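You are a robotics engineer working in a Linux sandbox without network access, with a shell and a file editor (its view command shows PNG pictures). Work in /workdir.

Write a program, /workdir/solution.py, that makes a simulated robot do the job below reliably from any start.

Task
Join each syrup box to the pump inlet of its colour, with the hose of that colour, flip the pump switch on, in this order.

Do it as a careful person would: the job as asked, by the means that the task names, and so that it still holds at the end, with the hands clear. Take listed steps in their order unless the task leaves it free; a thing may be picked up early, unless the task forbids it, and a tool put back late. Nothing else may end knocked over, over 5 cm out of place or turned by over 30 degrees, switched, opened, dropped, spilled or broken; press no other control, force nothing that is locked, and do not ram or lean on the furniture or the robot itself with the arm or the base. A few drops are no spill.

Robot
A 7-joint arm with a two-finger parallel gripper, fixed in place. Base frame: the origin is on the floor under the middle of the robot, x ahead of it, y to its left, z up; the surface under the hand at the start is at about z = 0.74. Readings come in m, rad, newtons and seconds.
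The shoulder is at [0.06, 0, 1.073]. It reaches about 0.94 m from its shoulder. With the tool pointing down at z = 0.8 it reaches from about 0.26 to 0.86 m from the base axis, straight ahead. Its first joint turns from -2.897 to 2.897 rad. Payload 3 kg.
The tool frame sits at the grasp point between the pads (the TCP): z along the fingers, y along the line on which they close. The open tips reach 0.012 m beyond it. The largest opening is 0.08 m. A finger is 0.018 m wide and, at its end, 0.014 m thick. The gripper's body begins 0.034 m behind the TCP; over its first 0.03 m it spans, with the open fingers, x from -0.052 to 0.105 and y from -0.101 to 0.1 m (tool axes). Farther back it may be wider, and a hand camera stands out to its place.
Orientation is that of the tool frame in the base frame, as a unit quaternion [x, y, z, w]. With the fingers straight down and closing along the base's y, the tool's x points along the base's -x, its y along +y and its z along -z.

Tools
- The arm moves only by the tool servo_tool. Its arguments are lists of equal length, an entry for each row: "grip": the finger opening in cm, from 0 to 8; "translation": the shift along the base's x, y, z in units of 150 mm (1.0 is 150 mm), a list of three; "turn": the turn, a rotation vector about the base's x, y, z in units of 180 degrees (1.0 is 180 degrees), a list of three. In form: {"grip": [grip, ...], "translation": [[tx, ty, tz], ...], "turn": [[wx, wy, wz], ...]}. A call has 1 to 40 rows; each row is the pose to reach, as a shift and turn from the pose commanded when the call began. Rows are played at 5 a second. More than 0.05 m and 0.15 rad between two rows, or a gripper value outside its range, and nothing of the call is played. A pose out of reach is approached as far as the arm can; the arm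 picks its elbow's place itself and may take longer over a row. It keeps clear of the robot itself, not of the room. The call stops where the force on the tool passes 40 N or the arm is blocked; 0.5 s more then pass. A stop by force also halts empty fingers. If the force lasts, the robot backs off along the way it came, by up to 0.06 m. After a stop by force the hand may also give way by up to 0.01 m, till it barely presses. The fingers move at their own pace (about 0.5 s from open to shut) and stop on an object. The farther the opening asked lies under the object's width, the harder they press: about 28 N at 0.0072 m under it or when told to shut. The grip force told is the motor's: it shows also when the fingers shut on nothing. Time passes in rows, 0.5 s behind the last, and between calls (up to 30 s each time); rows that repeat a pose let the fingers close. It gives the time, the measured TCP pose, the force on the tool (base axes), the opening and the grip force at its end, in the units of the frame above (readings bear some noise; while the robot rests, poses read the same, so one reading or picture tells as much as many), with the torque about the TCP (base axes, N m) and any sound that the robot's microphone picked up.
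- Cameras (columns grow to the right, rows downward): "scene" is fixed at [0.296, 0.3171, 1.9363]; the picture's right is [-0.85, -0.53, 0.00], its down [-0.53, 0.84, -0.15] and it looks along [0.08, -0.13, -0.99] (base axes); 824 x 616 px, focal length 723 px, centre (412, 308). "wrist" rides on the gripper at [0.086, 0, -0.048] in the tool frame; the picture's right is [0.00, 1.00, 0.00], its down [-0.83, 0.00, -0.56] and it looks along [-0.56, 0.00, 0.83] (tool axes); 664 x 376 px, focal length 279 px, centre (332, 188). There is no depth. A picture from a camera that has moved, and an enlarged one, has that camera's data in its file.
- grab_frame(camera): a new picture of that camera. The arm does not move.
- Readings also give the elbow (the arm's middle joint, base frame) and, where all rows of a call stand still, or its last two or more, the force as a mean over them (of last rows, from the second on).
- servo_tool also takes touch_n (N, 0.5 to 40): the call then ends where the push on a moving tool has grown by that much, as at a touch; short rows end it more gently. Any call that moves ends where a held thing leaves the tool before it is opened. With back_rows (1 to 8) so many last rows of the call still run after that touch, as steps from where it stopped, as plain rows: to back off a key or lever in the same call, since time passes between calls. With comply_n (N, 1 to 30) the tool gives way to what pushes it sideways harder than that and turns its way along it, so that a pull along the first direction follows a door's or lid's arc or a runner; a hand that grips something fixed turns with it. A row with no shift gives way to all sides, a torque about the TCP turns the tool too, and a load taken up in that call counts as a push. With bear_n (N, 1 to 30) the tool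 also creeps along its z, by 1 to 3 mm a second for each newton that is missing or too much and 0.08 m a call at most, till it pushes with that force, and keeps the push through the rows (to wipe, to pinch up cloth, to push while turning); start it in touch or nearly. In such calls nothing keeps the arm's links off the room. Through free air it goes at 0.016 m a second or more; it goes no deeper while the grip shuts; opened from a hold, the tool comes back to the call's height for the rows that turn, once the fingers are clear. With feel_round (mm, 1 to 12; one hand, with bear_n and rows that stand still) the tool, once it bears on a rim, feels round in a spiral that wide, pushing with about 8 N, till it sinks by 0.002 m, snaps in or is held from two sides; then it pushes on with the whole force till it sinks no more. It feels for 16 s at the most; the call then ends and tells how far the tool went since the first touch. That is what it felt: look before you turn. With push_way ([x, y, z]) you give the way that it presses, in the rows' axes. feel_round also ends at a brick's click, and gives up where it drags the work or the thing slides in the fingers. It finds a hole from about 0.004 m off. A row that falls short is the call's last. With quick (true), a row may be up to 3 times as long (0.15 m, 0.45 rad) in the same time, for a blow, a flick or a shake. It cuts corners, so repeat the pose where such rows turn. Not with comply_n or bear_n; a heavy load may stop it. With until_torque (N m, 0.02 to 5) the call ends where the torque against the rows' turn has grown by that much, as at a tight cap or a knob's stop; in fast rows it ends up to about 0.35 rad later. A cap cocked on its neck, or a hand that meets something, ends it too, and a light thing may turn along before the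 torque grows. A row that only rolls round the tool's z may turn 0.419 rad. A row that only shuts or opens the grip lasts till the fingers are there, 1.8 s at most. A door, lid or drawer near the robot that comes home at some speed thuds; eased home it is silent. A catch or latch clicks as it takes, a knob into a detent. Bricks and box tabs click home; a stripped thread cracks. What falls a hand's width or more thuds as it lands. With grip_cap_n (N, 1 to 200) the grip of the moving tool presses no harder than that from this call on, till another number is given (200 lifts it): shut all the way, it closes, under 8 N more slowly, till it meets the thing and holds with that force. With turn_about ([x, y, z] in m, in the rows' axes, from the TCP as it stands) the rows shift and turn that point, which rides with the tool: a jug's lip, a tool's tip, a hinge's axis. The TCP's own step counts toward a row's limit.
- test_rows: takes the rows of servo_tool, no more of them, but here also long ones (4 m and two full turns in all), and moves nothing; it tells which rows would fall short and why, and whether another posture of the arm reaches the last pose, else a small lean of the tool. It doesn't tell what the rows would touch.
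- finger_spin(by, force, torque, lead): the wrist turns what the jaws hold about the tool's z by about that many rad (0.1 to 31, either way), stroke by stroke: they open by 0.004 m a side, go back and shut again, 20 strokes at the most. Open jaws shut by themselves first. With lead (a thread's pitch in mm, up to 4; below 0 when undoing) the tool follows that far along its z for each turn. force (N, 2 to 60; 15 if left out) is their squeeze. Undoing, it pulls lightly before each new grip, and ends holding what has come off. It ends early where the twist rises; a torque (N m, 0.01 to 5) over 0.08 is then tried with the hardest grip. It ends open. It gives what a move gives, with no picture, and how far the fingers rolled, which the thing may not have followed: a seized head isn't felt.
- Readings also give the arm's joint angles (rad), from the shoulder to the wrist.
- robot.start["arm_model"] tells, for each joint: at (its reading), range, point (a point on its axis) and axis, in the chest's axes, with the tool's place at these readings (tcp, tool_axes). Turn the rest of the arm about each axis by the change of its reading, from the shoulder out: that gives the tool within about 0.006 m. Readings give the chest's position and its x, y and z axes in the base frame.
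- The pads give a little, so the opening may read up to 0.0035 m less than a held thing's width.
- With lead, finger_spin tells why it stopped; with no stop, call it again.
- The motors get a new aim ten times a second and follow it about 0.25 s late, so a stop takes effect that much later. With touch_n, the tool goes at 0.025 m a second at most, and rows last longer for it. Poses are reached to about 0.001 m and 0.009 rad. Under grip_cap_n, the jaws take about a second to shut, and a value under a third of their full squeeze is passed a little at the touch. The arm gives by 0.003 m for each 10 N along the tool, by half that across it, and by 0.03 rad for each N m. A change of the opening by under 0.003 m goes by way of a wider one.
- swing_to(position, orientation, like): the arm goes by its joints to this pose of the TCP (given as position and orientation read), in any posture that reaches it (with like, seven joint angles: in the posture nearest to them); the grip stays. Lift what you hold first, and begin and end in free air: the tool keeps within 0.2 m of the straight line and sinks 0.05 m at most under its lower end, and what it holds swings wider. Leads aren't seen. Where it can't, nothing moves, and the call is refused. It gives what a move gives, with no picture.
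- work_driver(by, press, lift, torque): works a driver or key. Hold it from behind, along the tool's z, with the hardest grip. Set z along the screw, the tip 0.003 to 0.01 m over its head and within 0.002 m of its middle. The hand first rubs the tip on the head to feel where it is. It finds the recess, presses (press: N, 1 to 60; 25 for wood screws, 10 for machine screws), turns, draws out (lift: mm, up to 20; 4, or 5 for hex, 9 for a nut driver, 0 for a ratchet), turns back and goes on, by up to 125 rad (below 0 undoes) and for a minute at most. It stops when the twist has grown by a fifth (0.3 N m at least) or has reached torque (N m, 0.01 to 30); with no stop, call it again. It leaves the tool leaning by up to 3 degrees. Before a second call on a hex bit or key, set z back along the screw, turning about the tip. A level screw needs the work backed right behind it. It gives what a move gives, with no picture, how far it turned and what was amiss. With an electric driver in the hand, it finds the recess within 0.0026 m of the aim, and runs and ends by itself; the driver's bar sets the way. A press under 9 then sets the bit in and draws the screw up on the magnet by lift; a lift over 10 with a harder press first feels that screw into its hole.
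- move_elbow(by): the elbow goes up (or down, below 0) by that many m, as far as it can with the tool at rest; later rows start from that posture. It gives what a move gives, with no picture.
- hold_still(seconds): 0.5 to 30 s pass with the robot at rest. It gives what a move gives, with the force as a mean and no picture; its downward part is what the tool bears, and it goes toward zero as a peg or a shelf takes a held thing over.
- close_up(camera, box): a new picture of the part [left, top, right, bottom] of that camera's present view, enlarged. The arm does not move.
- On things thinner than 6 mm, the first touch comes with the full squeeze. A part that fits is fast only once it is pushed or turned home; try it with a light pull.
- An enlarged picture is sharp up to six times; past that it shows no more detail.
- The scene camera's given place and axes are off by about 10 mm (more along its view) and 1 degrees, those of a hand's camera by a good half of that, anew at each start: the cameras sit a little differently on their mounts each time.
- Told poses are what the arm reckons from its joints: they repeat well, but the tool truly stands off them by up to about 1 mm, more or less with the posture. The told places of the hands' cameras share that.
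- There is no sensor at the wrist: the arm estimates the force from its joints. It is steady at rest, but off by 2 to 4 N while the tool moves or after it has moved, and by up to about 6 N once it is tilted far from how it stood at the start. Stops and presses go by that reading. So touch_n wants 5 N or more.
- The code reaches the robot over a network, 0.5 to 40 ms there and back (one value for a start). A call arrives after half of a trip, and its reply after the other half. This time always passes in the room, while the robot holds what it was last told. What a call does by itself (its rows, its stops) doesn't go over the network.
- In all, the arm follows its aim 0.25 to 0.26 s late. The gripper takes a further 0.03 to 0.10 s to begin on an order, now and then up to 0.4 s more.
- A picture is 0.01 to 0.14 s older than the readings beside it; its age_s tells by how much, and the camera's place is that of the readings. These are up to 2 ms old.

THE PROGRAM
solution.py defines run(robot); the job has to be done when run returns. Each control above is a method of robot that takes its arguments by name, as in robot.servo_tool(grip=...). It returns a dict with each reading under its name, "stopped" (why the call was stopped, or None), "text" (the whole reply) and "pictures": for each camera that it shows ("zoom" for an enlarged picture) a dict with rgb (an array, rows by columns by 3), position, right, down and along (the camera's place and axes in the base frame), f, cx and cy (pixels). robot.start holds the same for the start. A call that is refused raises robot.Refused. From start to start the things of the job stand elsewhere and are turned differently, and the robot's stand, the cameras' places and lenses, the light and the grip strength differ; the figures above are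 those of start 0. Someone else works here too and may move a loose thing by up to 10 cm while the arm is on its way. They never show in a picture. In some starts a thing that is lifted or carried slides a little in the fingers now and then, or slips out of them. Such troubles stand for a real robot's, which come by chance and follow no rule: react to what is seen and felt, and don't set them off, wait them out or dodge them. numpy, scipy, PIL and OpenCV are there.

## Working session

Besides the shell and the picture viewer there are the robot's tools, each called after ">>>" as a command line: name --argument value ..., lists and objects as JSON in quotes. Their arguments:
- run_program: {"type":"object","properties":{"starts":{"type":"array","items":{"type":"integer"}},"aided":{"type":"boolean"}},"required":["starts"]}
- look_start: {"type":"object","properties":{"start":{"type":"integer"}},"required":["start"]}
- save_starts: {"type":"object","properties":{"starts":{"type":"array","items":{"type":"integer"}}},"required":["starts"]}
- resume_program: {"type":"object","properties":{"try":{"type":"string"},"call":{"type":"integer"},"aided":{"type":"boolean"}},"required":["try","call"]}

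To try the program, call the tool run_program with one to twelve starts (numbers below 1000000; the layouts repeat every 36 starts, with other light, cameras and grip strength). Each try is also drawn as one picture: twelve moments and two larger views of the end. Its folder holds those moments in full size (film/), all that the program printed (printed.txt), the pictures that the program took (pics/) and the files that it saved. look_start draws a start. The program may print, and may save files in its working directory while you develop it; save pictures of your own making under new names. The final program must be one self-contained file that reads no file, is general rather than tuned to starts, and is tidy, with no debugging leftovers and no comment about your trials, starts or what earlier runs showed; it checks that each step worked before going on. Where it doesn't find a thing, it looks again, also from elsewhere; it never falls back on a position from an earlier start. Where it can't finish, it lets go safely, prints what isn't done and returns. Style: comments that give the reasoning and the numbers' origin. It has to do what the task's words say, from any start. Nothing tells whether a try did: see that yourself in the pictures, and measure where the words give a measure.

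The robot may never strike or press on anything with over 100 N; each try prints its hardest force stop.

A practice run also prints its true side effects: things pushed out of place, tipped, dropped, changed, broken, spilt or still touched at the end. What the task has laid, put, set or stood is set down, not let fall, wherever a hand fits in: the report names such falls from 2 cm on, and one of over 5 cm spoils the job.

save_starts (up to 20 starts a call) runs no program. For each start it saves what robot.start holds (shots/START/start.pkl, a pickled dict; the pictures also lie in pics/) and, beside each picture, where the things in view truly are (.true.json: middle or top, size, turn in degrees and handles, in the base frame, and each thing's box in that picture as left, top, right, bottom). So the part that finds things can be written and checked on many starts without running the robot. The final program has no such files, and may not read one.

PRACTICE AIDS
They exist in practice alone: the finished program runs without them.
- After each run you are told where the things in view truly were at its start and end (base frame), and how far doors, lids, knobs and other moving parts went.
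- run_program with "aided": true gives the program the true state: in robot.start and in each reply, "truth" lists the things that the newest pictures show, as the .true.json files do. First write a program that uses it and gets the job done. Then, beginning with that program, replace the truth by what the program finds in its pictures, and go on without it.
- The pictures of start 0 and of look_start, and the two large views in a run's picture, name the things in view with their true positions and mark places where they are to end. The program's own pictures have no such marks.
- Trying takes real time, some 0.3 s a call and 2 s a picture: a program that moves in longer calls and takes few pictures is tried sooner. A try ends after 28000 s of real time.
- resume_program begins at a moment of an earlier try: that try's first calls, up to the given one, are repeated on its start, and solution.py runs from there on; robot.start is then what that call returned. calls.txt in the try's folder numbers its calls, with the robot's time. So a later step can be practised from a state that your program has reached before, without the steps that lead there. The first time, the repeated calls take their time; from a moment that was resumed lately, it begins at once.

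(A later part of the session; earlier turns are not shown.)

```bash
cd /workdir; ls; wc -l src/*.py; cat build.sh final.sh; cat tmp/res_head.py | head -50; cat tmp/exp_tail.py
```

```text
build.sh
col.py
e1.py
e10.py
e2.py
e3.py
e4.py
e5.py
e6.py
e7.py
e8.py
e9.py
e_look.py
final.sh
lg.sh
lib.py
m1.py
m2.py
m3.py
mkres.py
mont.py
ms.sh
pics
rows.pkl
runs
shots
solution.py
src
st.sh
st1.py
start0
sub.py
t_box.py
t_cal.py
t_chain.py
t_col.py
t_fit.py
t_fit2.py
t_fitset.py
t_kin.py
t_lay.py
t_lay2.py
t_map.py
t_moves.py
t_plan.py
t_pole.py
t_push.py
t_r2.py
t_reach.py
t_ref.py
t_ref2.py
t_ring.py
t_roam.py
t_row.py
t_sw2.py
t_x.py
tmp
xlib.py
  175 src/a_base.py
   90 src/b_row.py
  374 src/c_arm.py
   90 src/dbg.py
  175 src/e_map.py
  164 src/f_station.py
  295 src/g_plan.py
  412 src/h_job.py
 1775 total
#!/bin/sh
cat src/a_base.py src/b_row.py src/c_arm.py src/e_map.py src/f_station.py src/g_plan.py src/h_job.py src/dbg.py "$@" > solution.py
python3 -c "import ast;ast.parse(open('solution.py').read())"
#!/bin/sh
cat src/a_base.py src/b_row.py src/c_arm.py src/e_map.py src/f_station.py src/g_plan.py src/h_job.py | grep -v '^ *DBG\.' > solution.py
python3 -c "import ast;ast.parse(open('solution.py').read())"; grep -c DBG solution.py; awk 'length>120{print FILENAME": "FNR": "length}' solution.py; python3 -m pyflakes solution.py 2>/dev/null; wc solution.py

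def run(robot):
    import base64
    (white,mount,row,edge,ports,seated),model=_pk.loads(base64.b64decode("gASVwAkAAAAAAABdlCiMFm51bXB5Ll9jb3JlLm11bHRpYXJyYXmUjAxfcmVjb25zdHJ1Y3SUk5SMBW51bXB5lIwHbmRhcnJheZSTlEsAhZRDAWKUh5RSlChLAUsDhZRoBIwFZHR5cGWUk5SMAmY4lImIh5RSlChLA4wBPJROTk5K/////0r/////SwB0lGKJQxgAAAAAACBmQAAAAAAAQGRAAAAAAADAYUCUdJRiaANoBksAhZRoCIeUUpQoSwFLBoWUaBCJQzAqdYR6/v1Hv6a+QLRL826/sUHrMdJObb8fFceXXQxkP5N4Y5cvWE2/fAwrJIJud7+UdJRiaANoBksAhZRoCIeUUpQoSwFLA4WUaBCJQxhFP4o3hYjVPwEze9vfjeE/AAAAAAAAAACUdJRiaAGMBnNjYWxhcpSTlGgNjAJmOJSJiIeUUpQoSwNoEU5OTkr/////Sv////9LAHSUYkMIuU9CRHo36T+UhpRSlIaUaCJoJUMIth6F61G4zr+UhpRSlH2UKIwDcmVklIwFaW5sZXSUhpRoA2gGSwCFlGgIh5RSlChLAUsDhZRoEIlDGMrwCe31/tA/1tJXRZ3P4z8AAAAAAAAAAJR0lGJoImglQwi5T0JEejfpP5SGlFKUhpSMBWJyb3dulGgwhpRoA2gGSwCFlGgIh5RSlChLAUsDhZRoEIlDGGD81ls1oNQ/LIbaI2wB4j8AAAAAAAAAAJR0lGJoImglQwi5T0JEejfpP5SGlFKUhpSMBm9yYW5nZZRoMIaUaANoBksAhZRoCIeUUpQoSwFLA4WUaBCJQxgqgj0T1XDWP9bfG5NTGuE/AAAAAAAAAACUdJRiaCJoJUMIuU9CRHo36T+UhpRSlIaUjAZ5ZWxsb3eUaDCGlGgDaAZLAIWUaAiHlFKUKEsBSwOFlGgQiUMY9QekynRB2D+BOV0COzPgPwAAAAAAAAAAlHSUYmgiaCVDCLlPQkR6N+k/lIaUUpSGlIwFZ3JlZW6UaDCGlGgDaAZLAIWUaAiHlFKUKEsBSwOFlGgQiUMYwI0KghQS2j9ZJj3jRJjePwAAAAAAAAAAlHSUYmgiaCVDCLlPQkR6N+k/lIaUUpSGlIwEYmx1ZZRoMIaUaANoBksAhZRoCIeUUpQoSwFLA4WUaBCJQxiVdnCklc/SP4EsmbSE6OI/AAAAAAAAAACUdJRiaCJoJUMIuU9CRHo36T+UhpRSlIaUaGyMA2JveJSGlGgDaAZLAIWUaAiHlFKUKEsBSwOFlGgQiUMYIjl0ogaNyz9vOJbMVHLlPwAAAAAAAAAAlHSUYmgiaCVDCK9LINkhYuk/lIaUUpSGlGg8aHiGlGgDaAZLAIWUaAiHlFKUKEsBSwOFlGgQiUMYVEMCjiRiwz+6u2BABnvnPwAAAAAAAAAAlHSUYmgiaCVDCBKiC0K0LOk/lIaUUpSGlGgvaHiGlGgDaAZLAIWUaAiHlFKUKEsBSwOFlGgQiUMYGjZHHm0xsT8/L/bdjEbpPwAAAAAAAAAAlHSUYmgiaCVDCK7L30Q0yek/lIaUUpSGlGhgaHiGlGgDaAZLAIWUaAiHlFKUKEsBSwOFlGgQiUMYWF+f0DbB4j97TydbKC3TPwAAAAAAAAAAlHSUYmgiaCVDCEKlQ8rPduk/lIaUUpSGlGhUaHiGlGgDaAZLAIWUaAiHlFKUKEsBSwOFlGgQiUMYFk/pk/ZT3T8kEke3t07bPwAAAAAAAAAAlHSUYmgiaCVDCJ5iRr51/+g/lIaUUpSGlGhIaHiGlGgDaAZLAIWUaAiHlFKUKEsBSwOFlGgQiUMYrA0SCtS04D/AaiSrTz3XPwAAAAAAAAAAlHSUYmgiaCVDCLfQ0/9UQek/lIaUUpSGlHWPlChobGgwhpRoSGh4hpRoSGgwhpRoPGgwhpRoL2gwhpRoVGgwhpRoYGgwhpRoVGh4hpSQZX2UKIwJYXJtX21vZGVslH2UKIwCYXSUXZQoRz/rVUdaMaS+R7/aoTfzjFQ3Rz/os+V1Oj7AR0ACRSP2f02+Rz/T2X9itq59Rz/y61stTUAlRz/3XueBg/keZYwFcmFuZ2WUXZQoXZQoR8AG5hKDkELZR0AG5hKDkELZZV2UKEe/+6Vlf7aZhUc/+6Vlf7aZhWVdlChHwAbmEoOQQtlHQAbmEoOQQtllXZQoRz+6zu4PPLPlR0AIS4J/oaDPZV2UKEfABuYSg5BC2UdABuYSg5BC2WVdlChHv+JuQ6p5u65HQAj+PRzBAOdlXZQoR8ANLpJPIn0DR0AAnZK3/giv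ZWWMBXBvaW50lF2UKF2UKEc/rrhR64UeuEcAAAAAAAAAAEcAAAAAAAAAAGVdlChHP664UeuFHrhHAAAAAAAAAABHAAAAAAAAAABlXZQoR7+YeT3Zf2K3R7+4px3mmtQsRz/SfvnbItDlZV2UKEe/oEgW8AaNuUe/kh/y5I6Kckc/1AaNuLrHEWVdlChHv42yLQ5WBBlHP9eKCQLeANJHP867mMfigkFlXZQoR7+Nsi0OVgQZRz/XigkC3gDSRz/Ou5jH4oJBZV2UKEe/dBIFvAGjbkc/3SH/Lkjop0c/wQYk3S8aoGVljARheGlzlF2UKF2UKEcAAAAAAAAAAEcAAAAAAAAAAEc/8AAAAAAAAGVdlChHv+ggxJul41RHP+UFUyYXwb5HAAAAAAAAAABlXZQoR7/Q/fO2RaHLR7/Tgdfb9If9Rz/tRTjvNNahZV2UKEe/7rNnoPkJbEe/hRgqmTC+Dke/0gqmTC+De2VdlChHP7n752yLQ5ZHP+1vAGjbi6xHv9hDLKV6eGxlXZQoR7/vzgdfb9IgRz+8ImgJ1JUYRz86NuLrHEMtZV2UKEe/QGJN0vGp/Ee/Ojbi6xxDLUe/8AAAAAAAAGVljAZzbGlkZXOUXZQoiYmJiYmJiWWMA3RjcJRdlChHv3QSBbwBo25HP90h/y5I6KdHP6DlYEGJN0xljAl0b29sX2F4ZXOUXZQoXZQoR7/wAAAAAAAARwAAAAAAAAAARz9AYk3S8an8ZV2UKEcAAAAAAAAAAEc/8AAAAAAAAEe/Ojbi6xxDLWVdlChHv0BiTdLxqfxHvzo24uscQy1Hv/AAAAAAAABlZXWMDmNoZXN0IHBvc2l0aW9ulF2UKEe/Kjbi6xxDLUe/Gjbi6xxDLUc/8SqZML4N7WWMCmNoZXN0IGF4ZXOUXZQoXZQoRz/wAAAAAAAARwAAAAAAAAAARwAAAAAAAAAAZV2UKEcAAAAAAAAAAEc/8AAAAAAAAEcAAAAAAAAAAGVdlChHAAAAAAAAAABHAAAAAAAAAABHP/AAAAAAAABlZXWGlC4="))
    robot.start.update(robot.hold_still(seconds=0.5)); robot.start.update(model)
    robot.start["pictures"]={c:robot.grab_frame(camera=c)["pictures"][c] for c in ("wrist","scene")}
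    job=Job(robot); job.eyes.white,job.eyes.mount=white,mount
    st=Station(Frame(*row)); st.edge=edge; st.ports={k:Frame(*v) for k,v in ports.items()}; st.seated=seated
    job.station,job.arm.gap,job.planner=st,st.gap,Planner(job.arm,st); job.arm.grip=OPENING
    arm=job.arm; arm.grip=0
    def shot(n):
        P=robot.grab_frame(camera='wrist')['pictures']['wrist']['rgb']
        cv2.imwrite('s%d.jpg'%n,P[...,::-1])
        print(n,np.round(arm.pose[:3],3),np.round(np.degrees(arm.pose[3:])),arm.force,arm.reply['ft_torque'],(arm.reply['stopped'] or '')[:40],arm.sounds)
    arm.set_grip(OPENING); shot(0)
    arm.move(shifted(arm.aim, 0.016 * UP), speed=0.08); arm.set_grip(0.06); shot(1)
    p0=arm.aim; low=shifted(p0,0.03*UP); rest=arm.force
    arm.move(low,arm.over(low),touch_n=6); shot(2)
    pull=heading(bearing(arm.force-rest)); print(pull)
    arm.move(low,speed=0.06); shot(3)
    q=shifted(low,0.04*pull); print(st.clearance(q))
    arm.move(q,speed=0.05,touch_n=10); shot(4)
    arm.move(arm.over(arm.aim),touch_n=6); shot(5)
```

```bash
cd /workdir; cat src/h_job.py
```

```text
# ---------------------------------------------------------------------------------------------------- The job

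TOUCH = 6                      # N; the force reading wanders by up to 4 N while the arm moves
# The openings at which the soft pads hold a 16 mm plug and an 8 mm hose; other readings mean none, or two things.
ON_PLUG, ON_HOSE = (0.0125, 0.0175), (0.003, 0.0095)


class Job:
    def __init__(self, robot):
        self.robot, self.arm = robot, Arm(robot)
        self.eyes = Eyes(robot, self.arm)
        DBG.eyes = self.eyes
        self.station = self.planner = None
        self.resting_place = None   # where to put down what the hand holds, should the step fail
        self.misses = Counter()     # looks that came to nothing; each moves the next look aside
        self.switched = False

    def aside(self, subject):
        return (0, 0.08, -0.12)[self.misses[subject] % 3]

    def persist(self, step, *arguments):
        """Does a step, and up to twice more if it goes wrong."""
        for left in (2, 1, 0):
            try:
                return step(*arguments)
            except Trouble:
                DBG.trouble()
                self.misses[step] += 1
                self.let_go()
                if not left:
                    raise

    def set_up(self):
        self.arm.set_grip(OPENING)
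        station = Station(locate_row(self.robot, self.eyes))
        calibrate(self.eyes, station, 0.3 * self.aside(self.set_up))
        self.station, self.arm.gap = station, station.gap
        for side in (1, -1):
            self.square_up(side)
        self.planner = Planner(self.arm, station)

    def square_up(self, side):
        """Measures the boxes of one side. One that stands so far out of line that the hand cannot get at its
        neighbour's spout is nudged back, only as far as needed: to 14 mm and 11 degrees out of line."""
        station, arm, row = self.station, self.arm, self.station.row
        for _ in range(4):
            measure_boxes(self.eyes, station, side)
            faces = [station.ports[colour, "box"] for colour in station.colours(side)]
            poses = [pose_at(face.world([-GRIP_BEHIND - PLUG_HALF, 0, PORT_Z + PLUG_RADIUS]), face.yaw, TILTS["box"])
                     for face in faces]
            if station.clearance(np.array(poses), plugs=False).min() > 0.003:
                return
            face = min(faces, key=lambda face: row.local(face.world(grid([0], [-BOX_HALF, BOX_HALF], [0])))[:, 0].min())
            skew, height = side * (face.yaw - row.yaw), PORT_Z + 0.047  # the shut fingers pass over the spout
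            if skew > np.radians(14):
                # A slanting push at its corner turns a box by about 7 rad for each metre.
                spot, way = face.world([0, side * 0.032, height]), heading(face.yaw + side * np.radians(50))
                length = min((skew - np.radians(11)) / 6.9, 0.03)
            else:
                spot, way = face.world([0, side * 0.014 * np.sign(skew), height]), heading(face.yaw)
                length = np.clip(-0.014 - row.local(face.origin)[0], 0.003, 0.03)
            DBG.log('push', side, np.degrees(skew), length)
            # Leaning 35 degrees, the tips' corner is 15 mm ahead of and 14 mm beside the TCP, and leads the body.
            touch = pose_at(spot - row.axes @ [0.015, side * 0.014 * np.sign(skew), 0], row.yaw, np.radians(35))
            arm.set_grip(0.0)
            arm.go(shifted(touch, -0.012 * row.axes[:, 0]), [shifted(touch, length * way)])
            # A box slides at 15 N; nearly twice that means that it is blocked.
            arm.move(touch, shifted(touch, (length + 0.002) * way), speed=0.015, touch_n=28)
            arm.move(shifted(arm.aim, -0.025 * row.axes[:, 0]), speed=0.05)
            arm.set_grip(OPENING)

    # Taking hold and letting go

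    def lower(self, pose):
        """Goes down to a pose at the table, the last 2 cm by touch; tells by how much something stopped it short."""
        arm = self.arm
        arm.travel(shifted(pose, 0.02 * UP), [pose])
        arm.move(pose, speed=0.015, touch_n=TOUCH)
        return arm.pose[2] - pose[2]

    def straddle(self, pose, slack):
        """Sets the open fingers down. One that lands on another hose draws it aside by opening on it, pressed down
        by 1.5 mm, which is 5 N. What stands over 2 cm high is no hose on the table."""
        arm = self.arm
        for _ in range(3):
            short = self.lower(pose)
            if short <= slack:
                return
            if short > 0.02:
                break
            DBG.log('SPREAD %.4f' % short)
            arm.move(shifted(arm.pose, -0.0015 * UP))
            arm.set_grip(0.06)
            DBG.both(self, 'spread')
            arm.move(shifted(pose, (short + 0.015) * UP))
            arm.set_grip(OPENING)
        raise Trouble("the fingers came down on something")

    def carry(self, goal, then=()):
        arm = self.arm
        if arm.aim[2] < CARRY:
            arm.travel(shifted(arm.aim, (CARRY - arm.aim[2]) * UP), speed=0.08)
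        arm.swing(goal, then, aside=-0.07 * self.station.row.axes[:, 0])

    def let_go(self):
        """Sets down what the hand holds, at its resting place or else right below, and takes the hand away."""
        arm, place = self.arm, self.resting_place
        self.resting_place = None
        if place is not None and arm.grip == 0 and arm.width > ON_HOSE[0]:
            try:
                if np.linalg.norm((place - arm.aim)[:2]) > 0.01:
                    self.carry(shifted(place, 0.06 * UP), [place])
                self.lower(shifted(place, 0.001 * UP))
            except Trouble:
                arm.move(shifted(arm.aim, (TABLE + 0.017 - arm.aim[2]) * UP), speed=0.025, touch_n=TOUCH)
            DBG.both(self, 'down')
        arm.set_grip(OPENING)
        if place is not None:
            # A bent hose wedges itself between the fingers; they open wide once they are over its neighbours.
            arm.move(shifted(arm.aim, 0.016 * UP), speed=0.08)
            arm.set_grip(0.06)
            self.rise_free()
            DBG.both(self, 'released')

    def rise_free(self, back=0.0, inward=1):
        """Takes the empty hand up by touch. A loop of hose may lie over the camera's stalk, and would pull its
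        plugs out. It drops off when the camera is lowered and swung round, best toward the inside of the loop."""
        arm = self.arm
        low = shifted(arm.aim, 0.04 * UP + back)
        way = [low, arm.over(low)]
        for swing in np.radians([45, -45, 70, 0]):
            if arm.move(*way, touch_n=TOUCH) or "force" not in (arm.reply["stopped"] or ""):
                arm.grip = OPENING
                return
            DBG.log('HOOKED')
            DBG.both(self, 'hooked')
            for retreat in np.arange(0.004, 0.05, 0.01):
                steep = pose_at(low[:3] - retreat * heading(low[3]), low[3], np.radians(45))
                swung = steep - [0, 0, 0, inward * swing, 0, 0]
                if self.station.clearance(np.array(steps_along([low, steep, swung], 0.01, 0.1))).min() > 0.004:
                    arm.move(low, steep, swung, speed=0.05, touch_n=2 * TOUCH)
                    break
            way = [arm.over(arm.aim)]
        raise Trouble("the hand is caught in a hose")

    def move_hose(self, end, way):
        arm, grip = self.arm, way[0]
        on_plug = np.linalg.norm(grip[:2] - end.plug.centre[:2]) < 0.025
        arm.go(shifted(grip, 0.06 * UP), way)
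        self.straddle(grip, 0.004)
        arm.set_grip(0.0)
        self.resting_place = grip
        if not ON_HOSE[0] < arm.width < (ON_PLUG if on_plug else ON_HOSE)[1]:
            raise Trouble("the fingers did not close on the hose alone")
        # The move ends before it pulls with the 11 N that would undo a plug.
        if not arm.move(*way[1:-1], speed=0.04, touch_n=9):
            raise Trouble("the hose was held back")
        self.resting_place = way[-1]
        self.planner.fallen[end.port] += end.hanging
        self.let_go()

    # Joining a plug

    def take_plug(self, end):
        """Measures the plug from two close views and grips it. Tells where the front of its body is in the tool's
        axes, and the hand's tilt at which it is level."""
        arm, eyes, plug = self.arm, self.eyes, end.plug
        pose = end.grip(plug)
        above = raised(pose, pose[2] + 0.115)
        # Only a slanting view shows the plug's slope, and a turned hand has its camera almost over the plug.
        slanting = shifted(grips_at(plug.centre, pose[3], TILTS[end.kind], GRIP_BEHIND), 0.08 * UP)
        if (end.turned and self.station.clearance(slanting) > 0.02
                and arm.reaches(raised(slanting, CRUISE), slanting, pose)):
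            above = slanting
        whole = arm.reaches(raised(above, CRUISE), above, *end.journey())
        arm.go(above, end.journey() if whole else [pose])
        views = [eyes.look_at(plug.centre, 0.03)]
        arm.travel(shifted(pose, 0.045 * UP), [pose])
        views.append(eyes.look_at(plug.centre, 0.03))
        fitted = fit_plug(views, end.colour, plug)
        DBG.fit(views, plug, fitted)
        if fitted is None or np.linalg.norm(fitted.centre - plug.centre) > 0.012:
            raise Trouble("the plug is not where it was seen")
        # The hand follows the plug's slope as far as its camera stays off the table.
        if not np.radians(-15) <= fitted.pitch <= np.radians(8):
            raise Trouble("the plug lies too steeply")
        tilt = min(TILTS[end.kind] + fitted.pitch, np.radians(32))
        pose = end.grip(fitted, tilt)
        pose[2] = max(pose[2], fitted.world([-GRIP_BEHIND, 0, 0])[2] + 0.007)
        if self.station.clearance(pose) < 0.001:
            raise Trouble("the plug lies too near the boxes")
        self.straddle(pose, 0.0025)
        arm.set_grip(0.0)
        self.resting_place = pose
        if not ON_PLUG[0] < arm.width < ON_PLUG[1]:
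            raise Trouble("the fingers did not close on the plug alone")
        front = (fitted.world([PLUG_HALF, 0, 0]) - arm.pose[:3]) @ attitude(arm.pose)
        # The closing fingers bring the plug to their middle. Less tilt would put the hand's body on the box.
        return front * [1, 0, 1], max(tilt - fitted.pitch, TILTS[end.kind] - np.radians(0.5))

    def aim_at(self, port):
        """The port's middle as the hand's camera sees it from just before it, where the errors of the arm are the
        same as at the port. None if less than a quarter of its ring shows there."""
        face = self.station.ports[port]
        radius = INLET_RING if port[1] == "inlet" else BOX_RING
        centre = face.world(PORT_Z * UP)
        view = self.eyes.look_at(centre, 0.028)
        for _, _, pixels in find_rings(view, face, radius, (-0.006, 0.007), (-0.006, 0.007)):
            if len(pixels) >= 15:
                def misfit(shift):
                    # One view tells little of depth, so that is held nearest to the measured value.
                    moved = Frame(face.world(shift), face.yaw)
                    return np.r_[ring_misfit(view, pixels, moved, radius, PORT_Z + shift[2]), shift * [500, 100, 300]]

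                fit = least_squares(misfit, np.zeros(3), loss="cauchy", f_scale=0.3, x_scale=1e-3)
                DBG.log('aim', port, len(pixels), np.round(fit.x * 1e3, 1), (abs(fit.fun) < 0.3).sum())
                if (abs(fit.fun) < 0.3).sum() >= 15:
                    return centre + face.axes @ fit.x
        return None

    def snapped(self, since):
        return any("snap" in sound for sound in self.arm.sounds[since:])

    def push_home(self, flush, way):
        """Pushes on in steps of 2 mm until the latch snaps, which takes up to 14 N. At 22 N the plug would slide
        in the fingers."""
        arm = self.arm
        heard, rest = len(arm.sounds), arm.force @ way
        arm.move(shifted(flush, -0.006 * way), speed=0.01, touch_n=10)
        for _ in range(10):
            if self.snapped(heard) or rest - arm.force @ way > 19 or (arm.pose - flush)[:3] @ way > 0.008:
                break
            arm.move(shifted(arm.aim, 0.002 * way))
        return self.snapped(heard)

    def feel_home(self, flush, way):
        """For a tip that stands on the port's rim: feels round for the hole, and pushes home from there."""
        arm = self.arm
        arm.move(shifted(flush, -(TIP_LENGTH + 0.002) * way), speed=0.02)
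        heard = len(arm.sounds)
        arm.play([arm.aim] * 4, bear_n=10, feel_round=5, push_way=way.tolist())
        arm.aim = arm.pose
        return self.snapped(heard) or self.push_home(shifted(arm.aim, ((flush - arm.aim)[:3] @ way) * way), way)

    def join(self, end):
        arm, port = self.arm, end.port
        face = self.station.ports[port]
        way = face.axes[:, 0]
        front, tilt = self.take_plug(end)
        DBG.hand(self, 'held')
        # The pose at which the plug's body is flush with the port's face.
        flush = about_face(pose_at(face.world(PORT_Z * UP), face.yaw, tilt), end.turned)
        flush = shifted(flush, -attitude(flush) @ front)
        if not self.station.anchor(end.colour):
            # The other end may come to hang over the edge, so the plug must not go back toward it.
            self.resting_place = shifted(flush, -0.062 * way + (self.resting_place[2] - flush[2]) * UP)
        # From 5 cm before and above the port, the camera sees it under the held plug.
        self.carry(shifted(flush, 0.052 * UP - 0.048 * way), [shifted(flush, -0.02 * way), shifted(flush, 0.01 * way)])
        DBG.hand(self, 'carried')
        if arm.width < ON_PLUG[0]:
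            raise Trouble("the plug slipped out")
        seen = None if end.turned else self.aim_at(port)
        if seen is not None:
            flush = shifted(flush, seen - face.world(PORT_Z * UP))
        elif end.kind == "box":
            raise Trouble("the box is not where it was")
        before = shifted(flush, -(TIP_LENGTH + 0.006) * way)
        if not arm.move(shifted(before, 0.025 * UP), before, before, speed=0.06):
            raise Trouble("the way to the port was blocked")
        if not self.push_home(flush, way):
            DBG.hand(self, 'stuck')
            DBG.log('FEEL')
            if not self.feel_home(flush, way):
                DBG.hand(self, 'stuck')
                arm.move(shifted(arm.pose, -0.025 * way), speed=0.03)
                raise Trouble("the plug did not latch")
        self.station.seated.add(port)
        self.resting_place = None
        # The push ends first. Then the fingers open no wider than fits between plugs 4 cm apart.
        arm.move(arm.pose)
        arm.set_grip(0.023)
        DBG.log('SEATED', port)
        self.rise_free(-0.008 * way, np.sign((end.root - face.origin) @ face.axes[:, 1]))

    # Working through the hoses

    def plug_shows(self, view, port):
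        """Whether the port's colour shows where the top of a joined plug would be."""
        body = self.station.ports[port].world(grid([-0.027, -0.024, -0.021], [-0.003, 0, 0.003], [PORT_Z + 0.004]))
        hue, saturation, value = np.median(view.sample(view.hsv, body, cv2.INTER_NEAREST), 0)
        card = all(low < x < high for x, (low, high) in zip((hue, saturation, value), CARDBOARD))
        return saturation > 0.22 and label_of(hue, saturation * value) == LABELS[port[0]] and not card

    def look_over(self, side):
        """Maps one side of the table. A joined plug that shows neither there nor from close by is struck off."""
        station = self.station
        table = survey(self.eyes, station, side, self.aside(side))
        for port in sorted(port for port in station.seated if station.side_of(port[0]) == side):
            if any(self.plug_shows(view, port) for view in table.views):
                continue
            DBG.log('not shown', port)
            if port[1] == "box":
                measure_boxes(self.eyes, station, side)
            face = station.ports[port]
            self.arm.go_near(pose_at(face.world([0, 0, 0.96]), face.yaw, np.radians(-15)))
            if not self.plug_shows(self.eyes.look_at(face.world(PORT_Z * UP), 0.05), port):
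                DBG.log('LOST', port)
                station.seated.discard(port)
                table = TableMap(table.views, station)
        return table

    def wanting(self, side, fewest):
        """The colours of one side whose hoses have at least so many free ends."""
        return [colour for colour in self.station.colours(side)
                if sum((colour, kind) not in self.station.seated for kind in TILTS) >= fewest]

    def work(self, side, fewest, may_move=True):
        """Joins the hoses of one side until none has so many free ends any more. Three hoses need a move and a
        join each; after ten steps the other side has its turn, which may also clear the way."""
        planner = self.planner
        for _ in range(10):
            if not self.wanting(side, fewest):
                return
            try:
                table = self.look_over(side)
                end, way = planner.choose(table, self.wanting(side, fewest), may_move)
                if end is None:
                    self.misses[side] += may_move
                    return
                planner.attempts[end.port] += 1
                planner.tried.append(way[0][:3] if way else end.plug.centre)
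                if way is None:
                    DBG.log('JOIN', end.port)
                    self.square_up(side)
                    self.join(end)
                else:
                    DBG.log('MOVE', end.port)
                    self.move_hose(end, way)
            except Trouble:
                DBG.trouble()
                self.let_go()

    def connect(self):
        """One end of every hose is joined before any second end, since a hose joined at both ends would arch over
        loose ones. The inner ends of the two sides overlap, so a plug that lies free on the right goes first."""
        self.work(-1, 2, may_move=False)
        for _ in range(5):
            for side, fewest in ((1, 2), (-1, 2), (-1, 1), (1, 1)):
                self.work(side, fewest)
            for side in (1, -1):
                self.persist(self.look_over, side)
            if len(self.station.seated) == len(self.station.ports):
                return
        raise Trouble("not all plugs could be joined")

    # The switch

    def find_knob(self):
        """Where to take the red slider on the pump's top, as u and v."""
        row = self.station.row
        self.arm.go_near(self.station.pose(0.02, 0.3 * self.aside(self.switch_on), 0.96, 0, -12))
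        top = grid(np.arange(120) * 0.0005, np.arange(-100, 100) * 0.0005, [KNOB_TOP])
        view = self.eyes.look_at(row.world(top[[0, -1]]), 0.01)
        labels = view.sample(view.labels(), row.world(top).reshape(120, 200, 3), cv2.INTER_NEAREST)
        red = top[labels.ravel() == LABELS["red"]]
        if len(red) < 300:  # a quarter of its top
            raise Trouble("the switch was not found")
        DBG.log('knob', len(red), np.percentile(red[:, 0], [2, 98]), np.median(red[:, 1]))
        # Its front face shows red as well, so only its far end is sure. The fingers go half their width from there.
        return np.percentile(red[:, 0], 98) - 0.009, np.median(red[:, 1])

    def switch_on(self):
        """The slider rests 16 mm to the left of the pump's middle at OFF, and 16 mm to the right at ON. The open
        fingers go round it with their tips 5 mm over the pump, and push it over by touch."""
        arm, station = self.arm, self.station
        u, v = self.find_knob()
        if v > -0.012:
            around = station.pose(u, v, PUMP_TOP + 0.017, 0, 0)
            arm.go(shifted(around, 0.03 * UP), [around])
            if not arm.move(around, speed=0.025, touch_n=TOUCH):
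                raise Trouble("the fingers came down on the switch")
            arm.move(station.pose(u, -0.023, around[2], 0, 0), speed=0.012, touch_n=14)
            arm.move(shifted(arm.pose, 0.004 * station.row.axes[:, 1]))
            if self.find_knob()[1] > -0.012:
                raise Trouble("the switch did not stay at ON")
        self.switched = True

    def stand_clear(self):
        self.let_go()
        self.arm.go_near(shifted(self.arm.aim, max(CRUISE + 0.12 - self.arm.aim[2], 0) * UP))

    def left_undone(self):
        seated = self.station.seated if self.station else ()
        plugs = [f"the {colour} hose at its {kind}" for colour in HUES for kind in TILTS
                 if (colour, kind) not in seated]
        return plugs + ([] if self.switched else ["the pump switch"])


def run(robot):
    job = Job(robot)
    try:
        try:
            job.persist(job.set_up)
            job.connect()
            job.persist(job.switch_on)
        finally:
            job.stand_clear()
    except (Trouble, robot.Refused) as trouble:
        print("Stopped:", trouble)
    undone = job.left_undone()
    print("Not done: " + ", ".join(undone) if undone else "All six hoses are joined and the pump is on.")
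    DBG.end(job)
```

>>> resume_program --try "031_start45" --call 485

```text
start 45: the program ran to its end; ended at 750 s after 16 calls; force stops 0; side effects: sy green hose is still touched; sy yellow hose is still touched; picture: runs/032_start45/film.png
truly, at the start (base frame, m): brown hose middle [0.041, 0.55, 0.744]; brown hose plug middle [-0.088, 0.673, 0.748], turned 48.0 degrees; brown hose plug middle [0.175, 0.433, 0.748], turned -132.0 degrees; orange hose middle [0.452, 0.339, 0.744]; orange hose plug middle [0.318, 0.457, 0.748], turned 49.0 degrees; orange hose plug middle [0.589, 0.226, 0.748], turned -131.0 degrees; red hose middle [0.082, 0.596, 0.744]; red hose plug middle [-0.047, 0.718, 0.748], turned 48.0 degrees; red hose plug middle [0.216, 0.479, 0.748], turned -132.0 degrees; green hose middle [0.364, 0.242, 0.744]; green hose plug middle [0.248, 0.377, 0.748], turned 42.0 degrees; green hose plug middle [0.485, 0.112, 0.748], turned -138.0 degrees; blue hose middle [0.154, 0.658, 0.744]; blue hose plug middle [0.03, 0.787, 0.748], turned 45.0 degrees; blue hose plug middle [0.281, 0.535, 0.748], turned -135.0 degrees; yellow hose middle [0.417, 0.264, 0.744]
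truly, at the end (base frame, m): brown hose middle [0.184, 0.434, 0.744]; brown hose plug middle [0.09, 0.346, 0.631], turned 152.0 degrees; brown hose plug middle [0.313, 0.554, 0.785], turned -45.0 degrees; orange hose middle [0.376, 0.384, 0.798]; orange hose plug middle [0.342, 0.524, 0.785], turned -42.0 degrees; orange hose plug middle [0.512, 0.354, 0.785], turned -47.0 degrees; red hose middle [0.128, 0.49, 0.746]; red hose plug middle [0.03, 0.401, 0.637], turned 154.0 degrees; red hose plug middle [0.257, 0.61, 0.785], turned -45.0 degrees; green hose middle [0.355, 0.336, 0.825]; green hose plug middle [0.398, 0.467, 0.786], turned -43.0 degrees; green hose plug middle [0.319, 0.242, 0.753], turned -62.0 degrees; blue hose middle [0.136, 0.486, 0.749]; blue hose plug middle [0.023, 0.424, 0.636], turned 136.0 degrees; blue hose plug middle [0.285, 0.582, 0.785], turned -46.0 degrees; yellow hose middle [0.362, 0.372, 0.815]
0 [0.353 0.298 0.754] [-170.   -0.    0.] [ 0.  -0.6 -0.4] [0.19, -0.13, 0.08]  []
1 [0.352 0.298 0.77 ] [-170.   -0.    0.] [-0.6  0.2 -1.2] [0.03, -0.13, 0.04]  []
2 [0.353 0.299 0.914] [-170.   -0.    0.] [-0.4 -0.2 -3.8] [0.21, -0.13, 0.05] stopped in row 8: the force on the tool  []
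[ 0.4472136  -0.89442719  0.        ]
3 [0.352 0.297 0.802] [-170.    0.   -0.] [-0.6 -2.   2.2] [0.35, 0.16, 0.16]  []
0.058873185288451216
4 [0.371 0.262 0.801] [-170.   -0.   -0.] [-1.3  3.6 -0.2] [0.0, -0.02, 0.07]  []
5 [0.37  0.263 0.866] [-170.   -0.    0.] [-0.3  2.7 -2.3] [0.05, -0.07, 0.03] stopped in row 4: the force on the tool  []
```

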